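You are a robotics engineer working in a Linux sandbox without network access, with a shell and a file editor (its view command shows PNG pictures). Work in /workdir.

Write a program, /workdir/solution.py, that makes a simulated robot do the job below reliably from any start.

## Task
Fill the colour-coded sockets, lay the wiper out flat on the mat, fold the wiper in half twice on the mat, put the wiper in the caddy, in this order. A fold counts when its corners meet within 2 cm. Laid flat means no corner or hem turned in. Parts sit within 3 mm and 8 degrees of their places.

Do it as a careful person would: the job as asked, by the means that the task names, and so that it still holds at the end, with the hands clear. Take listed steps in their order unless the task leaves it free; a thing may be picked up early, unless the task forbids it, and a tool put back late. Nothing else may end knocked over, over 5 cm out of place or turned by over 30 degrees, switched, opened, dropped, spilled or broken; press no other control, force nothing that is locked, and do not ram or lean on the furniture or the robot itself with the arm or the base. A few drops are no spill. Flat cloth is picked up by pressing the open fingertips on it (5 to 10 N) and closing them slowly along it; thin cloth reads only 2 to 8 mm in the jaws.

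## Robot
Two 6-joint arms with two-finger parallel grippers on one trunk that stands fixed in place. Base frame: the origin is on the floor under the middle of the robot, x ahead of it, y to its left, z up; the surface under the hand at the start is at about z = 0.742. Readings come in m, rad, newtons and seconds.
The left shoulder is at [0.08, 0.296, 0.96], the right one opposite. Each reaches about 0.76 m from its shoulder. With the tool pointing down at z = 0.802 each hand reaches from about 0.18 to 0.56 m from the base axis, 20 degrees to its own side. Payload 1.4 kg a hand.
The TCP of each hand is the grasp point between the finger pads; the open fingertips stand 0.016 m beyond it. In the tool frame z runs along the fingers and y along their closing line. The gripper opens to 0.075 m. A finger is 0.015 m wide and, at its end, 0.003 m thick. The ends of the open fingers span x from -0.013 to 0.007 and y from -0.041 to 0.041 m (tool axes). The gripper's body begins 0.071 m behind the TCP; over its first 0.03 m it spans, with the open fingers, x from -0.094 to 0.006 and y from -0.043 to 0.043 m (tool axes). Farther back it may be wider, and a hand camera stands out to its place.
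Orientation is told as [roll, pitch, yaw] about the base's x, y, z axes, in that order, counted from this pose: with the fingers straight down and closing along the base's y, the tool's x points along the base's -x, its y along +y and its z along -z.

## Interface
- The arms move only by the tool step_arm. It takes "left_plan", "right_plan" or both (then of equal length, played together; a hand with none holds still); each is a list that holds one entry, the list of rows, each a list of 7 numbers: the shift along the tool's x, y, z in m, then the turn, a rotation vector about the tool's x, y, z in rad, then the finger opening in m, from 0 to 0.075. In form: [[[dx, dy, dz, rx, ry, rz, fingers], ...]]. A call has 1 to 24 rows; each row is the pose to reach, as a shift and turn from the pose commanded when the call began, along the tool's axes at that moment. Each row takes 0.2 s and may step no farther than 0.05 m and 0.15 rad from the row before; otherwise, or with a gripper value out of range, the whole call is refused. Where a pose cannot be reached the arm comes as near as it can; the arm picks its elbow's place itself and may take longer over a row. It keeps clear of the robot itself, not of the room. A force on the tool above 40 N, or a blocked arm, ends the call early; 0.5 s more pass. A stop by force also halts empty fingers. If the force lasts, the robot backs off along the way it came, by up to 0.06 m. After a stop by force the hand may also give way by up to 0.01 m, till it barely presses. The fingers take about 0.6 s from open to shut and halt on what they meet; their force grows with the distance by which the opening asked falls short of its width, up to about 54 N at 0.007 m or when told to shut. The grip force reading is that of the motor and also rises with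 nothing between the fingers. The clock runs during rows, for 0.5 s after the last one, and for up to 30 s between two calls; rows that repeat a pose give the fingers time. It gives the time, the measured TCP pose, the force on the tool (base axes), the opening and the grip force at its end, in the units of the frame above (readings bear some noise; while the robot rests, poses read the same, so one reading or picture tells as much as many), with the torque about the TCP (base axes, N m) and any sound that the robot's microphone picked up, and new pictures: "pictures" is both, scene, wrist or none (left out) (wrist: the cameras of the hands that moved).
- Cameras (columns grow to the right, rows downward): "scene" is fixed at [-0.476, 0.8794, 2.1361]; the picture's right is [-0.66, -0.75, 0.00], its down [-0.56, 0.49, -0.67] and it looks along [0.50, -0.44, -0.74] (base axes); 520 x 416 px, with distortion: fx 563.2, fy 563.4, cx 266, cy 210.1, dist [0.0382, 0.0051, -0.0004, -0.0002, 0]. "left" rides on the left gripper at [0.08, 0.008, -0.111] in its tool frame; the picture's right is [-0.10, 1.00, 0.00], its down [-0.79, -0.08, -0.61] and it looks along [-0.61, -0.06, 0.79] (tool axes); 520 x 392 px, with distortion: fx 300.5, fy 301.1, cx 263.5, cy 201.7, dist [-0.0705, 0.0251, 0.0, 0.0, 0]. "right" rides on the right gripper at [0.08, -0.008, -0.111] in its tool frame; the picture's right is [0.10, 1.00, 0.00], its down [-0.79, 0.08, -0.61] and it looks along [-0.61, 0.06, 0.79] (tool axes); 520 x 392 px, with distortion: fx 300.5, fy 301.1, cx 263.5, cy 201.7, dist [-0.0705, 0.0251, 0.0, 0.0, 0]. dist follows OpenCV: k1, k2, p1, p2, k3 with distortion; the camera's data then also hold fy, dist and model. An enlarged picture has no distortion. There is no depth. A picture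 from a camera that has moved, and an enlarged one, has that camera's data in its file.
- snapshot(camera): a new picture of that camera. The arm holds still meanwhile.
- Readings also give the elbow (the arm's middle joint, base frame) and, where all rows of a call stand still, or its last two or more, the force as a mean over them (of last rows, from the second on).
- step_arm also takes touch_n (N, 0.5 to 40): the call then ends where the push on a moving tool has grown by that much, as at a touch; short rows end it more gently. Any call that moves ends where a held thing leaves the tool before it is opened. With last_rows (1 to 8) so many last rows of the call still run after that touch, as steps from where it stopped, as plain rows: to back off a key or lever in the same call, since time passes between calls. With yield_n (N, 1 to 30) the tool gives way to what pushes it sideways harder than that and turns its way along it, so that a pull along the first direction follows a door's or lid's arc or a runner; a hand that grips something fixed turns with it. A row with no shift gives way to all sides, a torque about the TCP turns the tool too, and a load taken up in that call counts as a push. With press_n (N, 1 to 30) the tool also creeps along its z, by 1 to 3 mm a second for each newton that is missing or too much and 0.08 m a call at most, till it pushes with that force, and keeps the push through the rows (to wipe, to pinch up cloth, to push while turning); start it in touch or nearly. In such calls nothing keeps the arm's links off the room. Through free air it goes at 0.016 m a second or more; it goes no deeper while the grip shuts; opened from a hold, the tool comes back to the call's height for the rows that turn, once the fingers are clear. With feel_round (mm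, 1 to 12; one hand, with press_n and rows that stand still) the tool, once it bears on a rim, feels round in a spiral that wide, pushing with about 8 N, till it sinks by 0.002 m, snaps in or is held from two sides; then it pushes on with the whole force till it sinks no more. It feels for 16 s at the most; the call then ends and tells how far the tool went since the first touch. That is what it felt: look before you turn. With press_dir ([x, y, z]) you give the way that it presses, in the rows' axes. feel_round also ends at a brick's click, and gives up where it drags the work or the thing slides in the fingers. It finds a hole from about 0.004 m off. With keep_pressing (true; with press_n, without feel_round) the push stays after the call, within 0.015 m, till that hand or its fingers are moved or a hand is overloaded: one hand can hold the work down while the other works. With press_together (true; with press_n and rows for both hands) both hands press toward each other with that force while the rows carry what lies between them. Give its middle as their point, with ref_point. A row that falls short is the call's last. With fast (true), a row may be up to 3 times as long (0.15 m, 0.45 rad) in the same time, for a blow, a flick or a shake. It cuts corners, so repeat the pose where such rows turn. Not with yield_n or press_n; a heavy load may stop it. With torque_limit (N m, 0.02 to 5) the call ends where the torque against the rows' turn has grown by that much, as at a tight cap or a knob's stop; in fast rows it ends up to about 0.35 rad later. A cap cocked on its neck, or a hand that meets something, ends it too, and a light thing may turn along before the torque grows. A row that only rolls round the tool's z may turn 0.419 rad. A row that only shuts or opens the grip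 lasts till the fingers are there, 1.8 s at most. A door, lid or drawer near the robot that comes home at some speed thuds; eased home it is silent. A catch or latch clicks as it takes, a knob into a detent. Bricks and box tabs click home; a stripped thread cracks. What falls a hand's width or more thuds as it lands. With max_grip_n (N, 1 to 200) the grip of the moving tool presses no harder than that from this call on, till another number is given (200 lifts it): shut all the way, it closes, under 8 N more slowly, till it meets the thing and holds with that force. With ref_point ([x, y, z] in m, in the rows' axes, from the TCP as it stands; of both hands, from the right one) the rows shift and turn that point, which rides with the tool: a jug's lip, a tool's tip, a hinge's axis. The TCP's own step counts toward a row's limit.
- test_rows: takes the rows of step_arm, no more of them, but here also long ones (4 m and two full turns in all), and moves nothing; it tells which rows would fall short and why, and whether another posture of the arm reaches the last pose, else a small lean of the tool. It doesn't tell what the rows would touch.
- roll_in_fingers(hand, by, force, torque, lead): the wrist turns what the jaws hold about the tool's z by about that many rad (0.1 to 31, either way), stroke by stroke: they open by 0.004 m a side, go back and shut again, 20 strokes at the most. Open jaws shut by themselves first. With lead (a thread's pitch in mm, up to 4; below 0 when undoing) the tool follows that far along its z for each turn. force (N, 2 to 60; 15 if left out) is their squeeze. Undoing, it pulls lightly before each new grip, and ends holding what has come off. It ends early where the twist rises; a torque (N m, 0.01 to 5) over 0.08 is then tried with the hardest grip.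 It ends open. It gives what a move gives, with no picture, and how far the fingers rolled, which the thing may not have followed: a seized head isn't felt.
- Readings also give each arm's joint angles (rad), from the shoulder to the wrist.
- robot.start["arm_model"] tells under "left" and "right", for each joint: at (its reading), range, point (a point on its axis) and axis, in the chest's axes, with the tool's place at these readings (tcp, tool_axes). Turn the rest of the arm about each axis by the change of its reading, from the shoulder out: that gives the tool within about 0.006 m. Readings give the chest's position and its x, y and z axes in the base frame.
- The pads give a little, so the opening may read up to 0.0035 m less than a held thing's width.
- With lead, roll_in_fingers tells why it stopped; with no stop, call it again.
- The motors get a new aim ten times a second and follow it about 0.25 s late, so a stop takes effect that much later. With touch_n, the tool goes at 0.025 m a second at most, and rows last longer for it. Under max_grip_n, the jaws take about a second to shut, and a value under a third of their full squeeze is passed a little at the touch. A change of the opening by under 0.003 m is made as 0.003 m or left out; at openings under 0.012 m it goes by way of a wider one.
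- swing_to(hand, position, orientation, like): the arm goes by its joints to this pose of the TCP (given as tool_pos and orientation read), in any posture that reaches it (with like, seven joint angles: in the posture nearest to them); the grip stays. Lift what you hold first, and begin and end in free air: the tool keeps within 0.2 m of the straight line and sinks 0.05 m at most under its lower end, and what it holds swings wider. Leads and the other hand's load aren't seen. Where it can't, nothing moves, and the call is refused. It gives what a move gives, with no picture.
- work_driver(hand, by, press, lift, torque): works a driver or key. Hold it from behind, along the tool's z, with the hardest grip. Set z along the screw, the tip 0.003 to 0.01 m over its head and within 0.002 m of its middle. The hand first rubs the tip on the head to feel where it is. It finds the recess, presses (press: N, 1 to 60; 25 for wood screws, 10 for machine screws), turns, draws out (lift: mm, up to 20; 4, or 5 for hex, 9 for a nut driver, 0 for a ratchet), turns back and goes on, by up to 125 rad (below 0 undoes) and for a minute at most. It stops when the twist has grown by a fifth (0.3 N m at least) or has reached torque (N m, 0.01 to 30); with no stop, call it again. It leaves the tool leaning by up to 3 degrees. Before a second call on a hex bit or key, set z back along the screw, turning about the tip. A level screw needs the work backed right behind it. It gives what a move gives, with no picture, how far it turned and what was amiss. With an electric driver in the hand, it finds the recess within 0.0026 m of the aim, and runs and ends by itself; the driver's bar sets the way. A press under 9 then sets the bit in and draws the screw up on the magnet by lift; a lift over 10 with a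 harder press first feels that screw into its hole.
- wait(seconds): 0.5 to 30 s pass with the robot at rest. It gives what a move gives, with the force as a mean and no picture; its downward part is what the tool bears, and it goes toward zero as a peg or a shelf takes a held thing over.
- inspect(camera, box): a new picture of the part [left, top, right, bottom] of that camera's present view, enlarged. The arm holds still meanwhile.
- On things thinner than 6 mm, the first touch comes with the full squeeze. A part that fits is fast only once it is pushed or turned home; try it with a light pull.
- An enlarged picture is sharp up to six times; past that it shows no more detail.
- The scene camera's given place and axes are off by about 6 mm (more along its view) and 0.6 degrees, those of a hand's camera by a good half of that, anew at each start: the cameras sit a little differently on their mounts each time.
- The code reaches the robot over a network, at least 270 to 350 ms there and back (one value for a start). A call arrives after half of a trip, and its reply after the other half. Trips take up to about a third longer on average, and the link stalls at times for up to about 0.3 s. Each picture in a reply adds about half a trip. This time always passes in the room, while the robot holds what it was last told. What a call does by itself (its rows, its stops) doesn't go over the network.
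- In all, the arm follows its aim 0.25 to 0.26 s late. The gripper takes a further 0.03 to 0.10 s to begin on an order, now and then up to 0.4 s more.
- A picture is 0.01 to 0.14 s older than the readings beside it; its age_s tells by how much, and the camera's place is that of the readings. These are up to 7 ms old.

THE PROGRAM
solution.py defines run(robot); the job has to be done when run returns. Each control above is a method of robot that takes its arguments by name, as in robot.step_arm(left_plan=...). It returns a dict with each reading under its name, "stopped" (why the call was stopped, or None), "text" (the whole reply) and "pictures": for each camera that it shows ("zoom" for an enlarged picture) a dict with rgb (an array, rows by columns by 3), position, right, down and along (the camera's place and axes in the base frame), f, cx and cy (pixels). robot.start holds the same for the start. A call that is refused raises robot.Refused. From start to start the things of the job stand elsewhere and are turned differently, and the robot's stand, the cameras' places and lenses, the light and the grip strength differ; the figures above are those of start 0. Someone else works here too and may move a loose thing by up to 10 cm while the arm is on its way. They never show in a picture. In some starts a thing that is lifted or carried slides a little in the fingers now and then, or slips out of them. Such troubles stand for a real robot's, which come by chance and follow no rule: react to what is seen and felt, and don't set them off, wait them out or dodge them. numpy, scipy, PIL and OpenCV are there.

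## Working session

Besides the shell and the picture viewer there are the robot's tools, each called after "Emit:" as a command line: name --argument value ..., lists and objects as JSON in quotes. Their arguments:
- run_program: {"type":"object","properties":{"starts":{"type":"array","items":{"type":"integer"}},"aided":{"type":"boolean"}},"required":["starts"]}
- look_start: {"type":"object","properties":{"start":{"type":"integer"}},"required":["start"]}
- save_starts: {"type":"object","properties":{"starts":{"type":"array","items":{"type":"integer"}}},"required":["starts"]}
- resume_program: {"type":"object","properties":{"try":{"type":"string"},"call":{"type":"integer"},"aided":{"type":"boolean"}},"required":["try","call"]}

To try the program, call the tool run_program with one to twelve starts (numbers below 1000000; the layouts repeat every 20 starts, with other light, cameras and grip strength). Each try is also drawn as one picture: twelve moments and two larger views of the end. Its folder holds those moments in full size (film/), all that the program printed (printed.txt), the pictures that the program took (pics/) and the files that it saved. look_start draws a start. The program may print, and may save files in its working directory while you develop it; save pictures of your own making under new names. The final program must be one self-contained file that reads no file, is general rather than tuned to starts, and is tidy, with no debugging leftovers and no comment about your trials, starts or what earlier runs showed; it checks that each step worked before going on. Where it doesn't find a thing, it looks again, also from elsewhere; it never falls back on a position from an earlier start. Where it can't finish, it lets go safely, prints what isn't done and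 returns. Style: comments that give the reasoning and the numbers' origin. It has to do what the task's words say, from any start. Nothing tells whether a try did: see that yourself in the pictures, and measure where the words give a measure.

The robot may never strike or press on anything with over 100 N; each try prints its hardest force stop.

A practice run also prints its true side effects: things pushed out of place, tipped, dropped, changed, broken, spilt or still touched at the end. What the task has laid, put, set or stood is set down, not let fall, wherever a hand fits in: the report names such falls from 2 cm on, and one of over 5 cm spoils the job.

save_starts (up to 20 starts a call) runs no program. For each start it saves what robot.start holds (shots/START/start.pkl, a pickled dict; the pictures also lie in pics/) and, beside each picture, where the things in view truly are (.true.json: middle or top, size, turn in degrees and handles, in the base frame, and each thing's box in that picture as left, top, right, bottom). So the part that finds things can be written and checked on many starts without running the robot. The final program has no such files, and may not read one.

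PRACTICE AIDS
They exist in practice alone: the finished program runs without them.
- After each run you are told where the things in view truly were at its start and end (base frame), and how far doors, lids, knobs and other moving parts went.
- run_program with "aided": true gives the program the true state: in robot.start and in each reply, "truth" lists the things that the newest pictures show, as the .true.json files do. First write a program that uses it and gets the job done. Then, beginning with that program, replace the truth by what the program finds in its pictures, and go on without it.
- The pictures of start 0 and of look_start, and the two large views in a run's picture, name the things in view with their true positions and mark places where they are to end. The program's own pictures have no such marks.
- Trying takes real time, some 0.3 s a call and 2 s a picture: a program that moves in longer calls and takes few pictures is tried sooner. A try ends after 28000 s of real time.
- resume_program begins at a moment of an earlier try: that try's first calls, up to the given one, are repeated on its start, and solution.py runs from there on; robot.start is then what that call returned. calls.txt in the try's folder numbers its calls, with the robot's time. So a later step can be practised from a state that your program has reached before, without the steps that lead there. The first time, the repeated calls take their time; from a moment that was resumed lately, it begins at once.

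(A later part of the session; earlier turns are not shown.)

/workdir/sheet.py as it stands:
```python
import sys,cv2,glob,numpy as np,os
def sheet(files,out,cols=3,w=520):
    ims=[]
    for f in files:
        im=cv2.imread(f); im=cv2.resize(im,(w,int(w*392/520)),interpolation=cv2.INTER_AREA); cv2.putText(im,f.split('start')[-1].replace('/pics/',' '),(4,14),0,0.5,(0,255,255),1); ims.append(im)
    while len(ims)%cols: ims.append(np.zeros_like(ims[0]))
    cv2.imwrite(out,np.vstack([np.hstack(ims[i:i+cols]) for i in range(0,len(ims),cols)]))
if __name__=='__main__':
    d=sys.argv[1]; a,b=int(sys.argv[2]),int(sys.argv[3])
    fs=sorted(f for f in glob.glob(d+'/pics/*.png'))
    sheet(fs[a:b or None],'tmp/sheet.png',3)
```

Emit:
run_program --starts '[124,125,126,127,128,129,130,131,132,133,134,135]'

```text
start 124: the program ran to its end; ended at 571 s after 348 calls; force stops 0; side effects: none; picture: runs/192_start124/film.png
truly, at the start (base frame, m): oil dropper middle [0.351, 0.219, 0.782], turned -93.0 degrees; tip brush middle [0.422, 0.38, 0.776], turned -21.0 degrees; green gauge middle [0.35, 0.3, 0.773], turned 33.0 degrees; red gauge middle [0.314, 0.163, 0.773], turned -167.0 degrees; wax stick middle [0.316, 0.418, 0.771], turned 86.0 degrees; wiper middle [0.536, -0.504, 0.741], its own corners [[0.338, -0.429, 0.742], [0.418, -0.684, 0.742], [0.74, -0.583, 0.741], [0.652, -0.319, 0.743]], 99% lying open; mat top [0.52, -0.12, 0.742], turned -90.0 degrees; caddy top [0.588, 0.225, 0.744], turned -90.0 degrees; caddy middle [0.56, 0.225, 0.752], turned -90.0 degrees
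truly, at the end (base frame, m): oil dropper middle [0.428, 0.305, 0.786], turned -64.0 degrees; tip brush middle [0.428, 0.264, 0.78], turned -1.0 degrees; green gauge middle [0.427, 0.224, 0.776], turned 20.0 degrees; red gauge middle [0.428, 0.184, 0.776], turned -154.0 degrees; wax stick middle [0.427, 0.145, 0.774], turned 80.0 degrees; wiper middle [0.557, 0.222, 0.748], its own corners [[0.634, 0.159, 0.758], [0.631, 0.151, 0.745], [0.634, 0.15, 0.747], [0.636, 0.155, 0.757]], 26% lying open; mat top [0.52, -0.12, 0.742], turned -90.0 degrees; caddy top [0.588, 0.225, 0.744], turned -90.0 degrees; caddy middle [0.56, 0.225, 0.752], turned -90.0 degrees
truly, parts that move: spares box lid flap turns from 90 (shut) to 0 (open) degrees: 0 at the start, 0 to 0 on the way, 0 at the end
done: the parts are in their sockets and the folded wiper is in the caddy

start 125: the program ran to its end; ended at 589 s after 351 calls; force stops 0; side effects: none; picture: runs/192_start125/film.png
truly, at the start (base frame, m): oil dropper middle [0.352, 0.379, 0.782], turned -99.0 degrees; tip brush middle [0.363, 0.277, 0.776], turned -134.0 degrees; green gauge middle [0.36, 0.222, 0.773], turned -116.0 degrees; red gauge middle [0.427, 0.397, 0.773], turned 33.0 degrees; wax stick middle [0.338, 0.131, 0.771], turned -56.0 degrees; wiper middle [0.518, -0.472, 0.742], its own corners [[0.388, -0.305, 0.745], [0.323, -0.563, 0.742], [0.651, -0.646, 0.741], [0.714, -0.375, 0.741]], 99% lying open; mat top [0.52, -0.12, 0.742], turned -90.0 degrees; caddy top [0.588, 0.225, 0.744], turned -90.0 degrees; caddy middle [0.56, 0.225, 0.752], turned -90.0 degrees
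truly, at the end (base frame, m): oil dropper middle [0.428, 0.304, 0.786], turned -71.0 degrees; tip brush middle [0.428, 0.264, 0.78], turned -115.0 degrees; green gauge middle [0.428, 0.224, 0.776], turned -73.0 degrees; red gauge middle [0.429, 0.184, 0.776], turned 64.0 degrees; wax stick middle [0.428, 0.145, 0.774], turned -60.0 degrees; wiper middle [0.563, 0.215, 0.748], its own corners [[0.642, 0.155, 0.756], [0.641, 0.15, 0.745], [0.643, 0.15, 0.747], [0.641, 0.147, 0.756]], 26% lying open; mat top [0.52, -0.12, 0.742], turned -90.0 degrees; caddy top [0.588, 0.225, 0.744], turned -90.0 degrees; caddy middle [0.56, 0.225, 0.752], turned -90.0 degrees
done: the parts are in their sockets and the folded wiper is in the caddy

start 126: the program ran to its end; ended at 559 s after 331 calls; force stops 0; side effects: none; picture: runs/192_start126/film.png
truly, at the start (base frame, m): oil dropper middle [0.244, 0.164, 0.782], turned 41.0 degrees; tip brush middle [0.238, 0.301, 0.776], turned 38.0 degrees; green gauge middle [0.215, 0.439, 0.773], turned 8.0 degrees; red gauge middle [0.207, 0.246, 0.773], turned 94.0 degrees; wax stick middle [0.314, 0.366, 0.771], turned -113.0 degrees; wiper middle [0.442, -0.488, 0.741], its own corners [[0.296, -0.335, 0.742], [0.258, -0.599, 0.742], [0.592, -0.647, 0.741], [0.627, -0.371, 0.741]], 99% lying open; mat top [0.42, -0.12, 0.742], turned -90.0 degrees; caddy top [0.488, 0.225, 0.744], turned -90.0 degrees; caddy middle [0.46, 0.225, 0.752], turned -90.0 degrees
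truly, at the end (base frame, m): oil dropper middle [0.328, 0.305, 0.786], turned 69.0 degrees; tip brush middle [0.327, 0.265, 0.78], turned 58.0 degrees; green gauge middle [0.327, 0.225, 0.776], turned -15.0 degrees; red gauge middle [0.328, 0.184, 0.776], turned 88.0 degrees; wax stick middle [0.328, 0.144, 0.774], turned -118.0 degrees; wiper middle [0.475, 0.243, 0.748], its own corners [[0.552, 0.179, 0.757], [0.554, 0.177, 0.745], [0.557, 0.177, 0.747], [0.551, 0.177, 0.757]], 25% lying open; mat top [0.42, -0.12, 0.742], turned -90.0 degrees; caddy top [0.488, 0.225, 0.744], turned -90.0 degrees; caddy middle [0.46, 0.225, 0.752], turned -90.0 degrees
truly, parts that move: spares box lid flap turns from 90 (shut) to 0 (open) degrees: 0 at the start, 0 to 0 on the way, 0 at the end
done: the parts are in their sockets and the folded wiper is in the caddy

start 127: the program ran to its end; ended at 603 s after 370 calls; force stops 0; side effects: none; picture: runs/192_start127/film.png
truly, at the start (base frame, m): oil dropper middle [0.282, 0.323, 0.782], turned -111.0 degrees; tip brush middle [0.286, 0.163, 0.776], turned -98.0 degrees; green gauge middle [0.31, 0.366, 0.773], turned 90.0 degrees; red gauge middle [0.308, 0.251, 0.773], turned -119.0 degrees; wax stick middle [0.287, 0.109, 0.771], turned -105.0 degrees; wiper middle [0.437, -0.412, 0.742], its own corners [[0.281, -0.269, 0.744], [0.26, -0.535, 0.742], [0.597, -0.562, 0.741], [0.614, -0.284, 0.743]], 99% lying open; mat top [0.47, -0.12, 0.742], turned -90.0 degrees; caddy top [0.538, 0.225, 0.744], turned -90.0 degrees; caddy middle [0.51, 0.225, 0.752], turned -90.0 degrees
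truly, at the end (base frame, m): oil dropper middle [0.377, 0.305, 0.786], turned -82.0 degrees; tip brush middle [0.377, 0.265, 0.78], turned -78.0 degrees; green gauge middle [0.377, 0.225, 0.776], turned 68.0 degrees; red gauge middle [0.378, 0.185, 0.776], turned -89.0 degrees; wax stick middle [0.378, 0.144, 0.774], turned -55.0 degrees; wiper middle [0.513, 0.23, 0.748], its own corners [[0.596, 0.174, 0.751], [0.593, 0.169, 0.745], [0.596, 0.17, 0.746], [0.595, 0.166, 0.757]], 26% lying open; mat top [0.47, -0.12, 0.742], turned -90.0 degrees; caddy top [0.538, 0.225, 0.744], turned -90.0 degrees; caddy middle [0.51, 0.225, 0.752], turned -90.0 degrees
done: the parts are in their sockets and the folded wiper is in the caddy

start 128: the program ran to its end; ended at 628 s after 360 calls; force stops 0; side effects: none; picture: runs/192_start128/film.png
truly, at the start (base frame, m): oil dropper middle [0.349, 0.432, 0.782], turned 120.0 degrees; tip brush middle [0.327, 0.147, 0.776], turned -83.0 degrees; green gauge middle [0.431, 0.418, 0.773], turned 163.0 degrees; red gauge middle [0.324, 0.371, 0.773], turned 39.0 degrees; wax stick middle [0.345, 0.293, 0.771], turned -27.0 degrees; wiper middle [0.506, -0.387, 0.742], its own corners [[0.34, -0.255, 0.744], [0.339, -0.522, 0.742], [0.676, -0.524, 0.741], [0.674, -0.246, 0.743]], 99% lying open; mat top [0.52, -0.12, 0.742], turned -90.0 degrees; caddy top [0.588, 0.225, 0.744], turned -90.0 degrees; caddy middle [0.56, 0.225, 0.752], turned -90.0 degrees
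truly, at the end (base frame, m): oil dropper middle [0.427, 0.305, 0.786], turned 140.0 degrees; tip brush middle [0.429, 0.265, 0.78], turned -55.0 degrees; green gauge middle [0.428, 0.224, 0.776], turned 145.0 degrees; red gauge middle [0.428, 0.184, 0.776], turned 79.0 degrees; wax stick middle [0.428, 0.144, 0.774], turned -33.0 degrees; wiper middle [0.563, 0.205, 0.748], its own corners [[0.635, 0.157, 0.758], [0.635, 0.124, 0.745], [0.637, 0.123, 0.747], [0.627, 0.128, 0.761]], 28% lying open; caddy top [0.588, 0.225, 0.744], turned -90.0 degrees; caddy middle [0.56, 0.225, 0.752], turned -90.0 degrees
truly, parts that move: spares box lid flap turns from 90 (shut) to 0 (open) degrees: 0 at the start, 0 to 0 on the way, 0 at the end
trying again: the fingers didn't catch all the wiper's layers
not done: getting the wiper, folded twice, into the caddy (it is in the caddy, but its corners were seen more than 2 cm apart)

start 129: the program ran to its end; ended at 540 s after 332 calls; force stops 0; side effects: none; picture: runs/192_start129/film.png
truly, at the start (base frame, m): oil dropper middle [0.262, 0.407, 0.782], turned 38.0 degrees; tip brush middle [0.276, 0.184, 0.776], turned 167.0 degrees; green gauge middle [0.277, 0.276, 0.773], turned 56.0 degrees; red gauge middle [0.284, 0.132, 0.773], turned 52.0 degrees; wax stick middle [0.342, 0.405, 0.771], turned -91.0 degrees; wiper middle [0.468, -0.446, 0.742], its own corners [[0.275, -0.359, 0.742], [0.339, -0.618, 0.742], [0.667, -0.537, 0.741], [0.595, -0.268, 0.743]], 99% lying open; mat top [0.47, -0.12, 0.742], turned -90.0 degrees; caddy top [0.538, 0.225, 0.744], turned -90.0 degrees; caddy middle [0.51, 0.225, 0.752], turned -90.0 degrees; spares box lid flap middle [0.44, 0.805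, 0.741], turned to 0.0 degrees (shut 90.0, open 0.0)
truly, at the end (base frame, m): oil dropper middle [0.378, 0.305, 0.786], turned 67.0 degrees; tip brush middle [0.378, 0.264, 0.78], turned -166.0 degrees; green gauge middle [0.377, 0.225, 0.776], turned 33.0 degrees; red gauge middle [0.378, 0.185, 0.776], turned 146.0 degrees; wax stick middle [0.379, 0.144, 0.774], turned -94.0 degrees; wiper middle [0.504, 0.229, 0.748], its own corners [[0.577, 0.162, 0.757], [0.581, 0.163, 0.745], [0.584, 0.162, 0.747], [0.58, 0.16, 0.757]], 26% lying open; mat top [0.47, -0.12, 0.742], turned -90.0 degrees; caddy top [0.538, 0.225, 0.744], turned -90.0 degrees; caddy middle [0.51, 0.225, 0.752], turned -90.0 degrees
truly, parts that move: spares box lid flap turns from 90 (shut) to 0 (open) degrees: 0 at the start, 0 to 0 on the way, 0 at the end
done: the parts are in their sockets and the folded wiper is in the caddy

start 130: the program ran to its end; ended at 571 s after 354 calls; force stops 0; side effects: none; picture: runs/192_start130/film.png
truly, at the start (base frame, m): oil dropper middle [0.346, 0.283, 0.782], turned 48.0 degrees; tip brush middle [0.376, 0.43, 0.776], turned 112.0 degrees; green gauge middle [0.365, 0.346, 0.773], turned -150.0 degrees; red gauge middle [0.318, 0.193, 0.773], turned -92.0 degrees; wax stick middle [0.323, 0.389, 0.771], turned -105.0 degrees; wiper middle [0.448, -0.496, 0.741], its own corners [[0.249, -0.444, 0.72], [0.351, -0.688, 0.742], [0.66, -0.551, 0.741], [0.542, -0.299, 0.743]], 99% lying open; mat top [0.52, -0.12, 0.742], turned -90.0 degrees; caddy top [0.588, 0.225, 0.744], turned -90.0 degrees; caddy middle [0.56, 0.225, 0.752], turned -90.0 degrees
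truly, at the end (base frame, m): oil dropper middle [0.429, 0.305, 0.786], turned 76.0 degrees; tip brush middle [0.428, 0.264, 0.78], turned 132.0 degrees; green gauge middle [0.427, 0.225, 0.776], turned -164.0 degrees; red gauge middle [0.428, 0.184, 0.776], turned -61.0 degrees; wax stick middle [0.427, 0.144, 0.774], turned -111.0 degrees; wiper middle [0.555, 0.227, 0.748], its own corners [[0.632, 0.169, 0.759], [0.633, 0.16, 0.745], [0.635, 0.159, 0.747], [0.635, 0.162, 0.758]], 26% lying open; caddy top [0.588, 0.225, 0.744], turned -90.0 degrees; caddy middle [0.56, 0.225, 0.752], turned -90.0 degrees
truly, parts that move: spares box lid flap turns from 90 (shut) to 0 (open) degrees: 0 at the start, 0 to 0 on the way, 0 at the end
done: the parts are in their sockets and the folded wiper is in the caddy

start 131: the program ran to its end; ended at 614 s after 361 calls; force stops 0; side effects: none; picture: runs/192_start131/film.png
truly, at the start (base frame, m): oil dropper middle [0.296, 0.458, 0.782], turned 135.0 degrees; tip brush middle [0.296, 0.29, 0.776], turned 40.0 degrees; green gauge middle [0.285, 0.353, 0.773], turned -71.0 degrees; red gauge middle [0.377, 0.485, 0.773], turned -61.0 degrees; wax stick middle [0.456, 0.438, 0.771], turned -56.0 degrees; wiper middle [0.389, -0.453, 0.741], its own corners [[0.229, -0.315, 0.742], [0.217, -0.582, 0.74], [0.554, -0.597, 0.741], [0.561, -0.319, 0.741]], 99% lying open; mat top [0.47, -0.07, 0.742], turned -90.0 degrees; caddy top [0.538, 0.275, 0.744], turned -90.0 degrees; caddy middle [0.51, 0.275, 0.752], turned -90.0 degrees
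truly, at the end (base frame, m): oil dropper middle [0.378, 0.355, 0.786], turned 164.0 degrees; tip brush middle [0.377, 0.314, 0.78], turned 60.0 degrees; green gauge middle [0.378, 0.274, 0.776], turned -52.0 degrees; red gauge middle [0.378, 0.234, 0.776], turned -31.0 degrees; wax stick middle [0.378, 0.194, 0.774], turned -61.0 degrees; wiper middle [0.514, 0.291, 0.748], its own corners [[0.593, 0.225, 0.755], [0.592, 0.225, 0.745], [0.593, 0.224, 0.747], [0.592, 0.221, 0.754]], 26% lying open; mat top [0.47, -0.07, 0.742], turned -90.0 degrees; caddy top [0.538, 0.275, 0.744], turned -90.0 degrees; caddy middle [0.51, 0.275, 0.752], turned -90.0 degrees
truly, parts that move: spares box lid flap turns from 90 (shut) to 0 (open) degrees: 0 at the start, 0 to 0 on the way, 0 at the end
done: the parts are in their sockets and the folded wiper is in the caddy

start 132: the program ran to its end; ended at 787 s after 464 calls; force stops 0; side effects: none; picture: runs/192_start132/film.png
truly, at the start (base frame, m): oil dropper middle [0.37, 0.428, 0.782], turned -7.0 degrees; tip brush middle [0.31, 0.383, 0.776], turned -170.0 degrees; green gauge middle [0.318, 0.448, 0.773], turned -103.0 degrees; red gauge middle [0.246, 0.38, 0.773], turned 104.0 degrees; wax stick middle [0.295, 0.314, 0.771], turned -47.0 degrees; wiper middle [0.513, -0.455, 0.741], its own corners [[0.334, -0.343, 0.742], [0.362, -0.609, 0.742], [0.698, -0.572, 0.741], [0.663, -0.296, 0.741]], 99% lying open; mat top [0.47, -0.07, 0.742], turned -90.0 degrees; caddy top [0.538, 0.275, 0.744], turned -90.0 degrees; caddy middle [0.51, 0.275, 0.752], turned -90.0 degrees
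truly, at the end (base frame, m): oil dropper middle [0.378, 0.354, 0.786], turned 21.0 degrees; tip brush middle [0.378, 0.314, 0.78], turned -142.0 degrees; green gauge middle [0.377, 0.274, 0.776], turned -71.0 degrees; red gauge middle [0.378, 0.234, 0.776], turned 146.0 degrees; wax stick middle [0.377, 0.195, 0.774], turned -41.0 degrees; wiper middle [0.506, 0.252, 0.75], its own corners [[0.591, 0.183, 0.749], [0.562, 0.194, 0.745], [0.578, 0.194, 0.745], [0.573, 0.172, 0.752]], 27% lying open; mat top [0.47, -0.07, 0.742], turned -90.0 degrees; caddy top [0.538, 0.275, 0.744], turned -90.0 degrees; caddy middle [0.51, 0.275, 0.752], turned -90.0 degrees
truly, parts that move: spares box lid flap turns from 90 (shut) to 0 (open) degrees: 0 at the start, 0 to 0 on the way, 0 at the end
trying again: the fingers didn't catch a clean pleat
trying again: the fingers didn't catch all the wiper's layers
done: the parts are in their sockets and the folded wiper is in the caddy

start 133: the program ran to its end; ended at 703 s after 452 calls; force stops 0; side effects: none; picture: runs/192_start133/film.png
truly, at the start (base frame, m): oil dropper middle [0.348, 0.388, 0.782], turned -39.0 degrees; tip brush middle [0.267, 0.164, 0.776], turned 2.0 degrees; green gauge middle [0.259, 0.267, 0.773], turned -45.0 degrees; red gauge middle [0.194, 0.119, 0.773], turned 40.0 degrees; wax stick middle [0.236, 0.429, 0.771], turned -58.0 degrees; wiper middle [0.437, -0.477, 0.742], its own corners [[0.231, -0.427, 0.742], [0.342, -0.67, 0.742], [0.649, -0.529, 0.741], [0.529, -0.279, 0.743]], 99% lying open; mat top [0.42, -0.12, 0.742], turned -90.0 degrees; caddy top [0.488, 0.225, 0.744], turned -90.0 degrees; caddy middle [0.46, 0.225, 0.752], turned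 -90.0 degrees
truly, at the end (base frame, m): oil dropper middle [0.328, 0.304, 0.786], turned -10.0 degrees; tip brush middle [0.328, 0.264, 0.78], turned -35.0 degrees; green gauge middle [0.328, 0.225, 0.776], turned -69.0 degrees; red gauge middle [0.328, 0.185, 0.776], turned 101.0 degrees; wax stick middle [0.328, 0.144, 0.774], turned -62.0 degrees; wiper middle [0.468, 0.22, 0.748], its own corners [[0.54, 0.149, 0.759], [0.537, 0.147, 0.745], [0.544, 0.148, 0.745], [0.539, 0.145, 0.759]], 26% lying open; mat top [0.42, -0.12, 0.742], turned -90.0 degrees; caddy top [0.488, 0.225, 0.744], turned -90.0 degrees; caddy middle [0.46, 0.225, 0.752], turned -90.0 degrees
truly, parts that move: spares box lid flap turns from 90 (shut) to 0 (open) degrees: 0 at the start, 0 to 0 on the way, 0 at the end
trying again: the red gauge is no longer where it was
trying again: the red gauge is no longer where it was
trying again: the red gauge is no longer where it was
done: the parts are in their sockets and the folded wiper is in the caddy

start 134: the program ran to its end; ended at 643 s after 401 calls; force stops 0; side effects: none; picture: runs/192_start134/film.png
truly, at the start (base frame, m): oil dropper middle [0.457, 0.541, 0.782], turned -83.0 degrees; tip brush middle [0.304, 0.335, 0.776], turned 121.0 degrees; green gauge middle [0.265, 0.554, 0.773], turned 172.0 degrees; red gauge middle [0.275, 0.235, 0.773], turned -110.0 degrees; wax stick middle [0.292, 0.285, 0.771], turned 85.0 degrees; wiper middle [0.488, -0.35, 0.742], its own corners [[0.297, -0.258, 0.742], [0.355, -0.518, 0.742], [0.685, -0.446, 0.741], [0.62, -0.176, 0.743]], 99% lying open; mat top [0.47, -0.02, 0.742], turned -90.0 degrees; caddy top [0.538, 0.325, 0.744], turned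 -90.0 degrees; caddy middle [0.51, 0.325, 0.752], turned -90.0 degrees
truly, at the end (base frame, m): oil dropper middle [0.377, 0.405, 0.786], turned -54.0 degrees; tip brush middle [0.377, 0.365, 0.78], turned 141.0 degrees; green gauge middle [0.377, 0.325, 0.776], turned 157.0 degrees; red gauge middle [0.378, 0.285, 0.776], turned -83.0 degrees; wax stick middle [0.378, 0.245, 0.774], turned -155.0 degrees; wiper middle [0.523, 0.325, 0.748], its own corners [[0.597, 0.256, 0.757], [0.593, 0.25, 0.745], [0.595, 0.249, 0.747], [0.595, 0.251, 0.757]], 26% lying open; mat top [0.47, -0.02, 0.742], turned -90.0 degrees; caddy top [0.538, 0.325, 0.744], turned -90.0 degrees; caddy middle [0.51, 0.325, 0.752], turned -90.0 degrees
truly, parts that move: spares box lid flap turns from 90 (shut) to 0 (open) degrees: 0 at the start, 0 to 0 on the way, 0 at the end
done: the parts are in their sockets and the folded wiper is in the caddy

start 135: the program ran to its end; ended at 563 s after 340 calls; force stops 0; side effects: none; picture: runs/192_start135/film.png
truly, at the start (base frame, m): oil dropper middle [0.399, 0.428, 0.782], turned 24.0 degrees; tip brush middle [0.332, 0.428, 0.776], turned -46.0 degrees; green gauge middle [0.31, 0.304, 0.773], turned -88.0 degrees; red gauge middle [0.305, 0.19, 0.773], turned -80.0 degrees; wax stick middle [0.262, 0.303, 0.771], turned 6.0 degrees; wiper middle [0.42, -0.393, 0.742], its own corners [[0.221, -0.321, 0.742], [0.305, -0.575, 0.742], [0.626, -0.468, 0.741], [0.533, -0.206, 0.743]], 99% lying open; mat top [0.47, -0.07, 0.742], turned -90.0 degrees; caddy top [0.538, 0.275, 0.744], turned -90.0 degrees; caddy middle [0.51, 0.275, 0.752], turned -90.0 degrees
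truly, at the end (base frame, m): oil dropper middle [0.378, 0.355, 0.786], turned 53.0 degrees; tip brush middle [0.378, 0.315, 0.78], turned -22.0 degrees; green gauge middle [0.378, 0.274, 0.776], turned -102.0 degrees; red gauge middle [0.377, 0.234, 0.776], turned -51.0 degrees; wax stick middle [0.378, 0.194, 0.774], turned 12.0 degrees; wiper middle [0.512, 0.273, 0.748], its own corners [[0.584, 0.2, 0.754], [0.581, 0.202, 0.745], [0.581, 0.192, 0.746], [0.581, 0.192, 0.757]], 27% lying open; mat top [0.47, -0.07, 0.742], turned -90.0 degrees; caddy top [0.538, 0.275, 0.744], turned -90.0 degrees; caddy middle [0.51, 0.275, 0.752], turned -90.0 degrees
truly, parts that move: spares box lid flap turns from 90 (shut) to 0 (open) degrees: 0 at the start, 0 to 0 on the way, 0 at the end
done: the parts are in their sockets and the folded wiper is in the caddy
```

```bash
cd /workdir && python - <<'E'
from sheet import sheet
import glob
f=sorted(glob.glob('runs/192_start128/pics/*.png'))
print(len(f),[x.split('/')[-1] for x in f[-30:]])
sheet(f[-26:-6],'tmp/sheet.png',4,w=480)
sheet(f[-6:],'tmp/sheet2.png',3)
f=sorted(glob.glob('runs/192_start132/pics/*.png'))
print(len(f),[x.split('/')[-1] for x in f[-70:]])
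E
tail -5 runs/192_start128/calls.txt | cut -c1-300; cat runs/192_start132/printed.txt
```

```text
99 ['265_left.png', '266_right.png', '274_right.png', '277_right.png', '286_right.png', '288_right.png', '296_right.png', '304_right.png', '306_right.png', '314_right.png', '323_right.png', '325_left.png', '327_left.png', '329_left.png', '332_right.png', '340_right.png', '343_left.png', '354_right.png', '356_right.png', '359_left.png', '369_left.png', '371_left.png', '373_left.png', '375_left.png', '378_left.png', '381_left.png', '389_left.png', '392_left.png', '399_left.png', '402_left.png']
132 ['229_right.png', '231_right.png', '233_right.png', '236_left.png', '237_right.png', '241_left.png', '242_right.png', '253_right.png', '255_right.png', '257_right.png', '259_right.png', '268_right.png', '270_right.png', '272_right.png', '274_right.png', '282_right.png', '284_right.png', '286_right.png', '288_left.png', '289_right.png', '300_right.png', '302_right.png', '305_right.png', '307_left.png', '308_right.png', '314_left.png', '315_right.png', '323_right.png', '325_right.png', '333_right.png', '335_right.png', '342_right.png', '350_right.png', '357_right.png', '366_right.png', '368_right.png', '375_right.png', '384_right.png', '386_left.png', '388_left.png', '390_left.png', '393_right.png', '400_right.png', '404_left.png', '414_right.png', '416_right.png', '419_right.png', '426_right.png', '429_left.png', '439_left.png', '441_left.png', '443_left.png', '445_left.png', '447_left.png', '450_left.png', '457_left.png', '459_left.png', '463_left.png', '470_left.png', '472_left.png', '479_left.png', '482_left.png', '486_left.png', '493_left.png', '495_left.png', '497_left.png', '500_left.png', '508_left.png', '511_left.png', '513_left.png']
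356 618.6 s step_arm
357 619.7 s step_arm
358 621.1 s step_arm
359 624.5 s step_arm
360 627.4 s step_arm
trying again: the fingers didn't catch a clean pleat
trying again: the fingers didn't catch all the wiper's layers
done: the parts are in their sockets and the folded wiper is in the caddy
```

View /workdir/tmp/sheet.png

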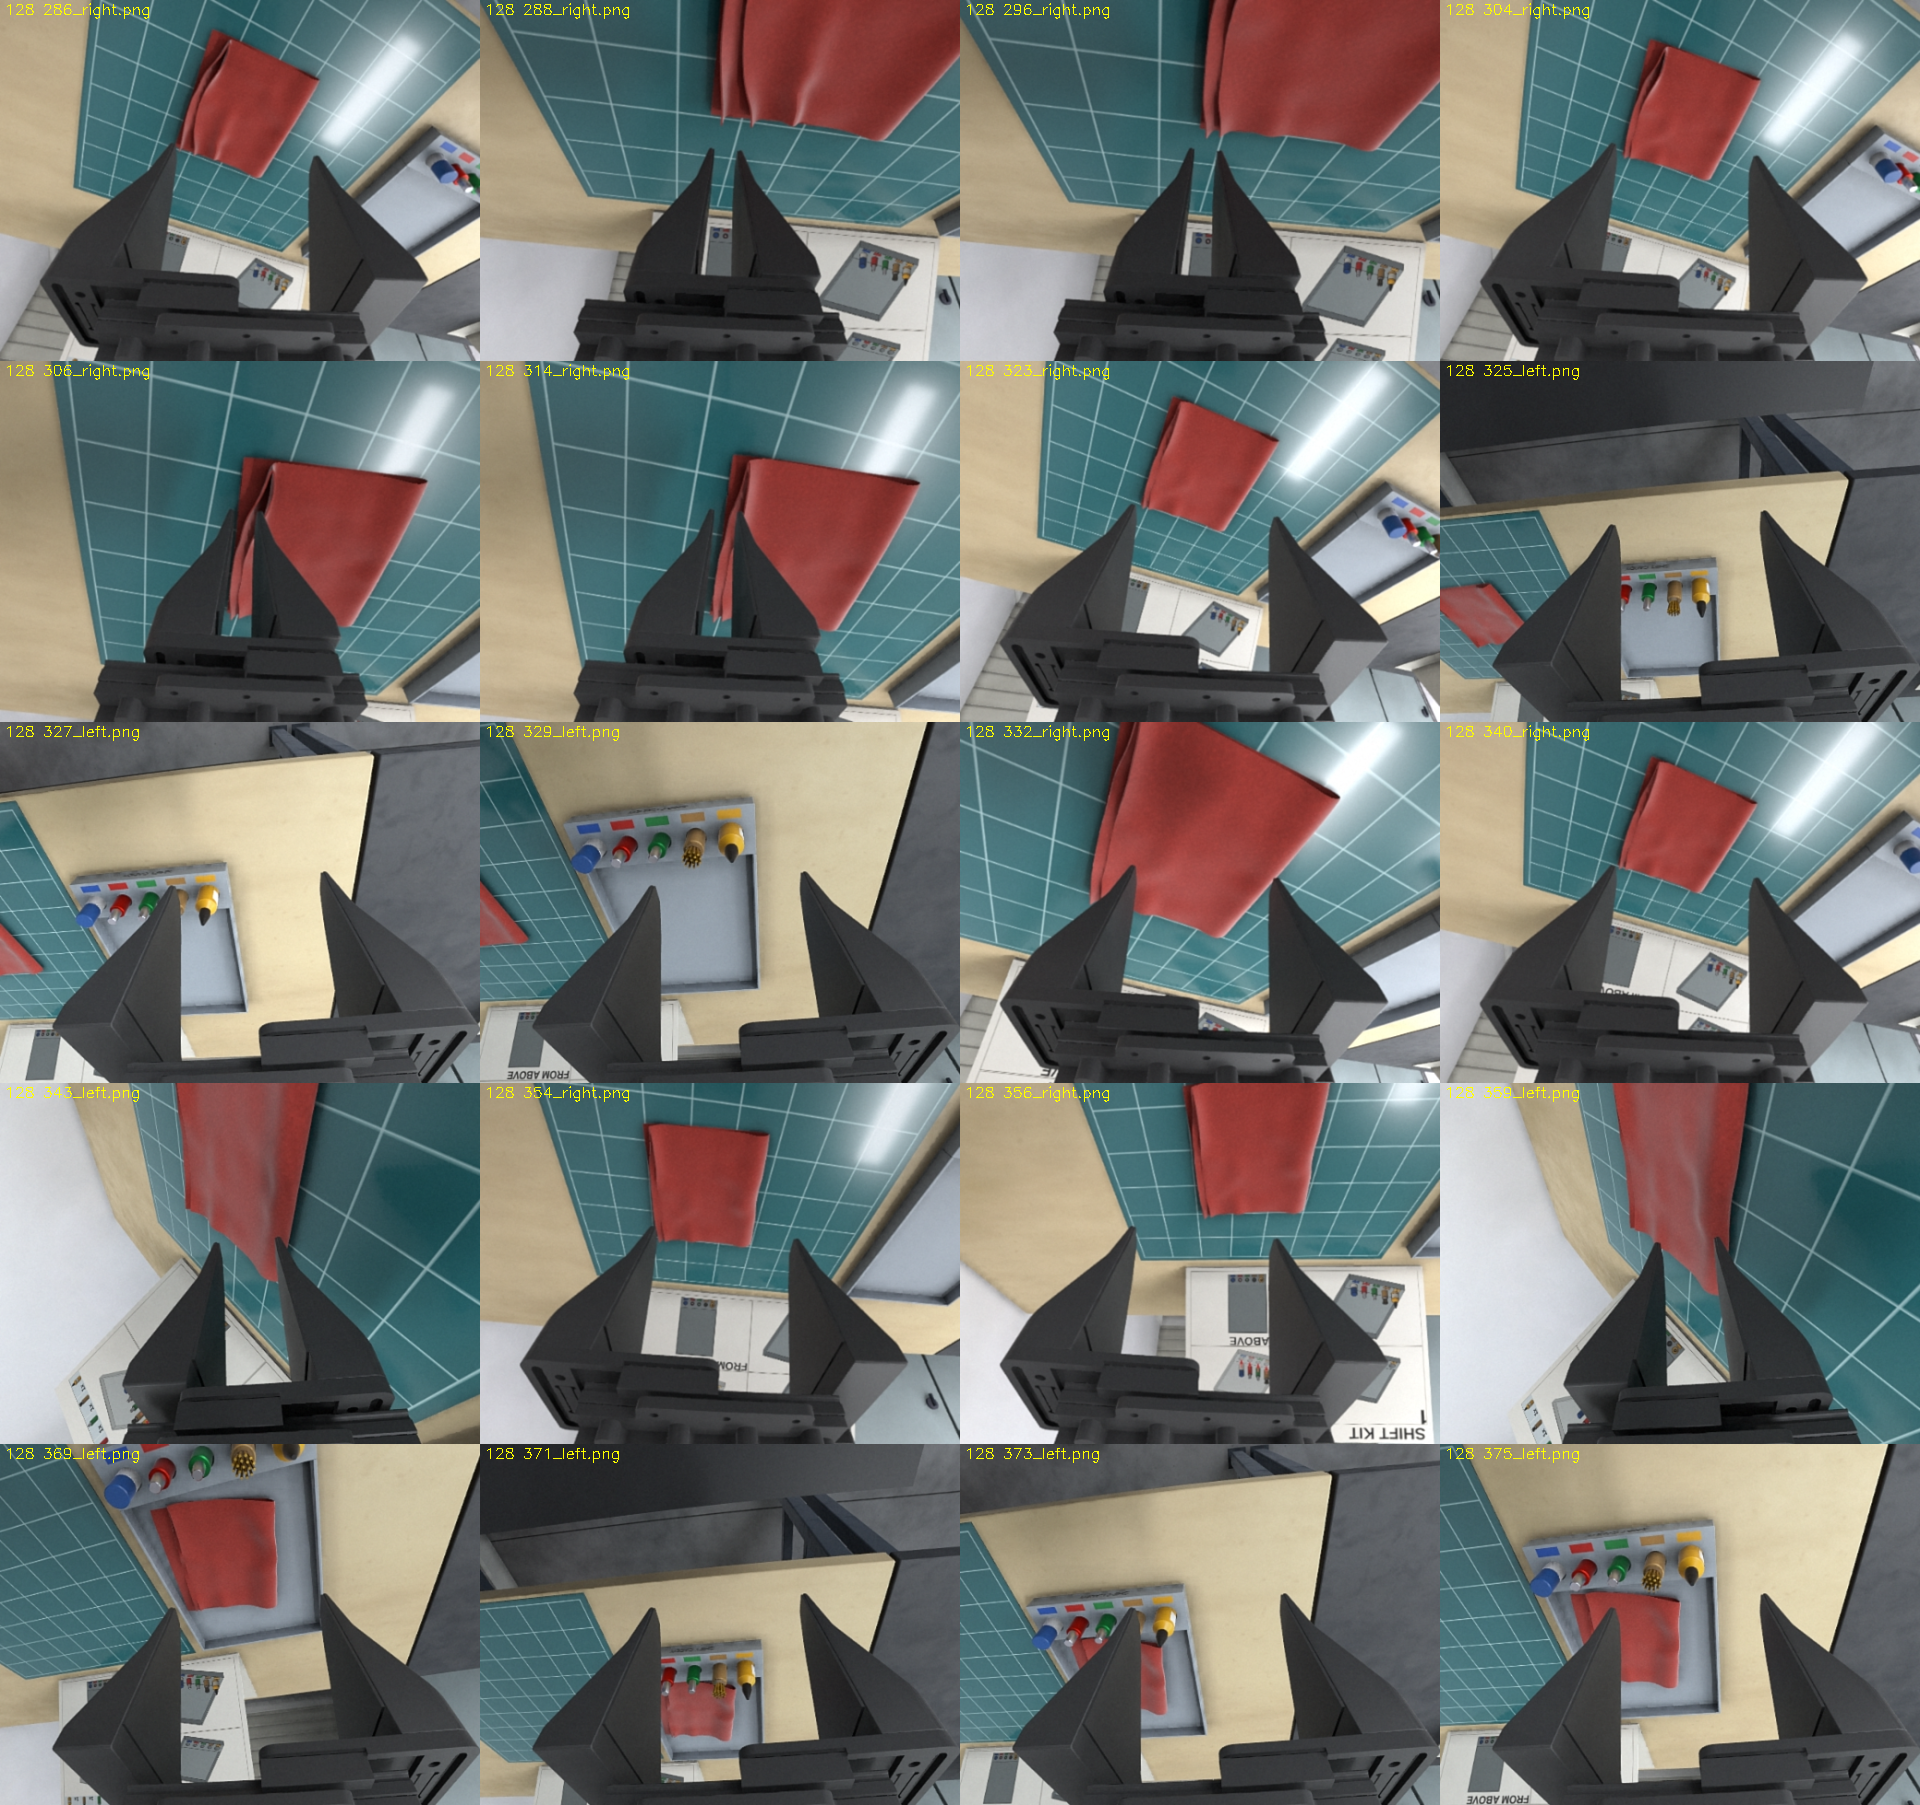

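View /workdir/tmp/sheet2.png

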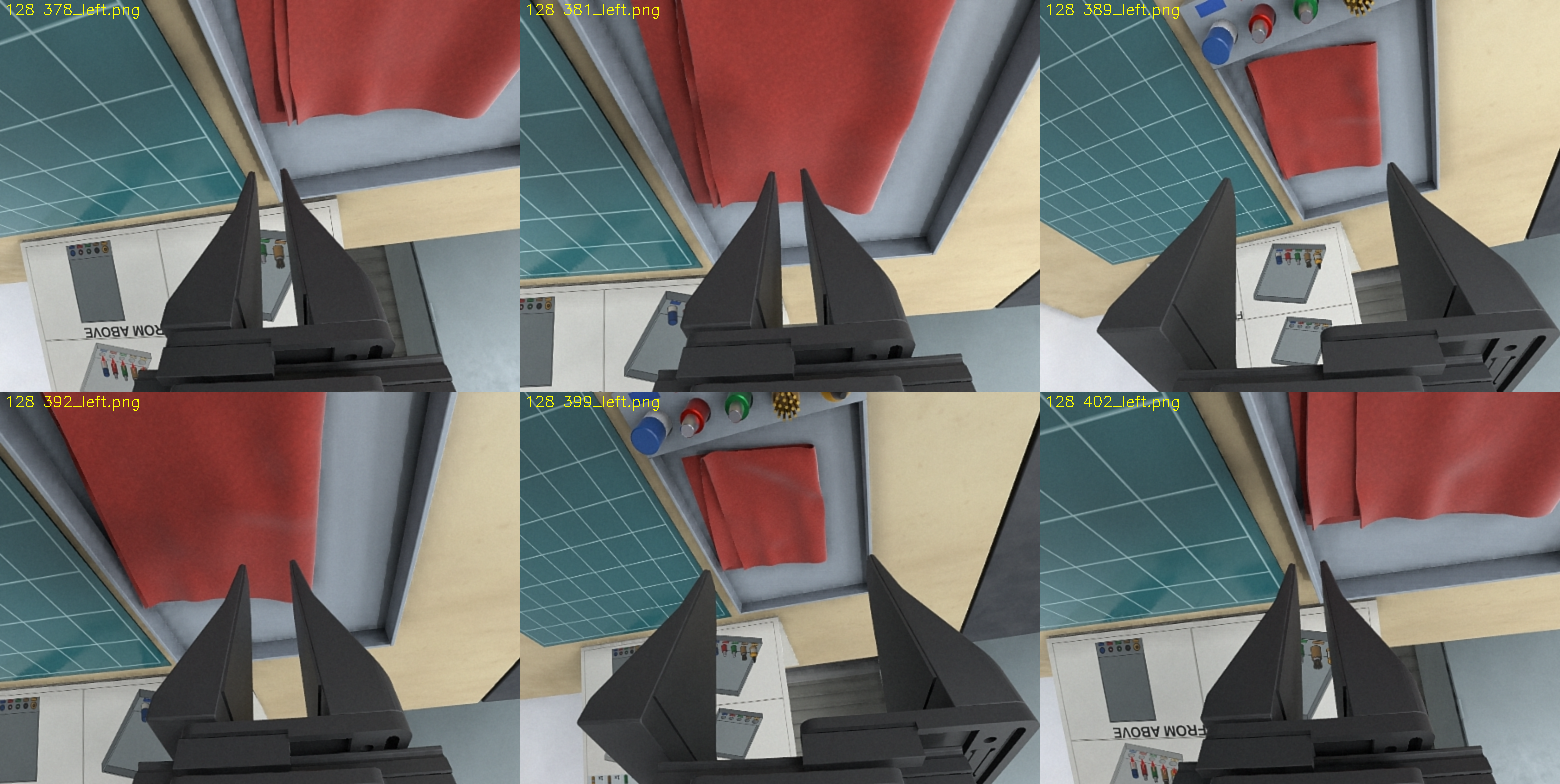

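```bash
cd /workdir && python - <<'E'
from sheet import sheet
import glob
f=sorted(glob.glob('runs/192_start132/pics/*.png'))
n=lambda ks:[x for x in f if int(x.split('/')[-1][:3]) in ks]
sheet(n([233,236,241,242,253,255,268,272,282,286,300,302,305,314,315,323,333,335,342,350]),'tmp/sheet3.png',4,w=440)
sheet(n([357,368,375,384,400,404,414,419,426,429,439,447,450,457,463,470,482,486,500,513]),'tmp/sheet4.png',4,w=440)
E
```

```text
(no output)
```

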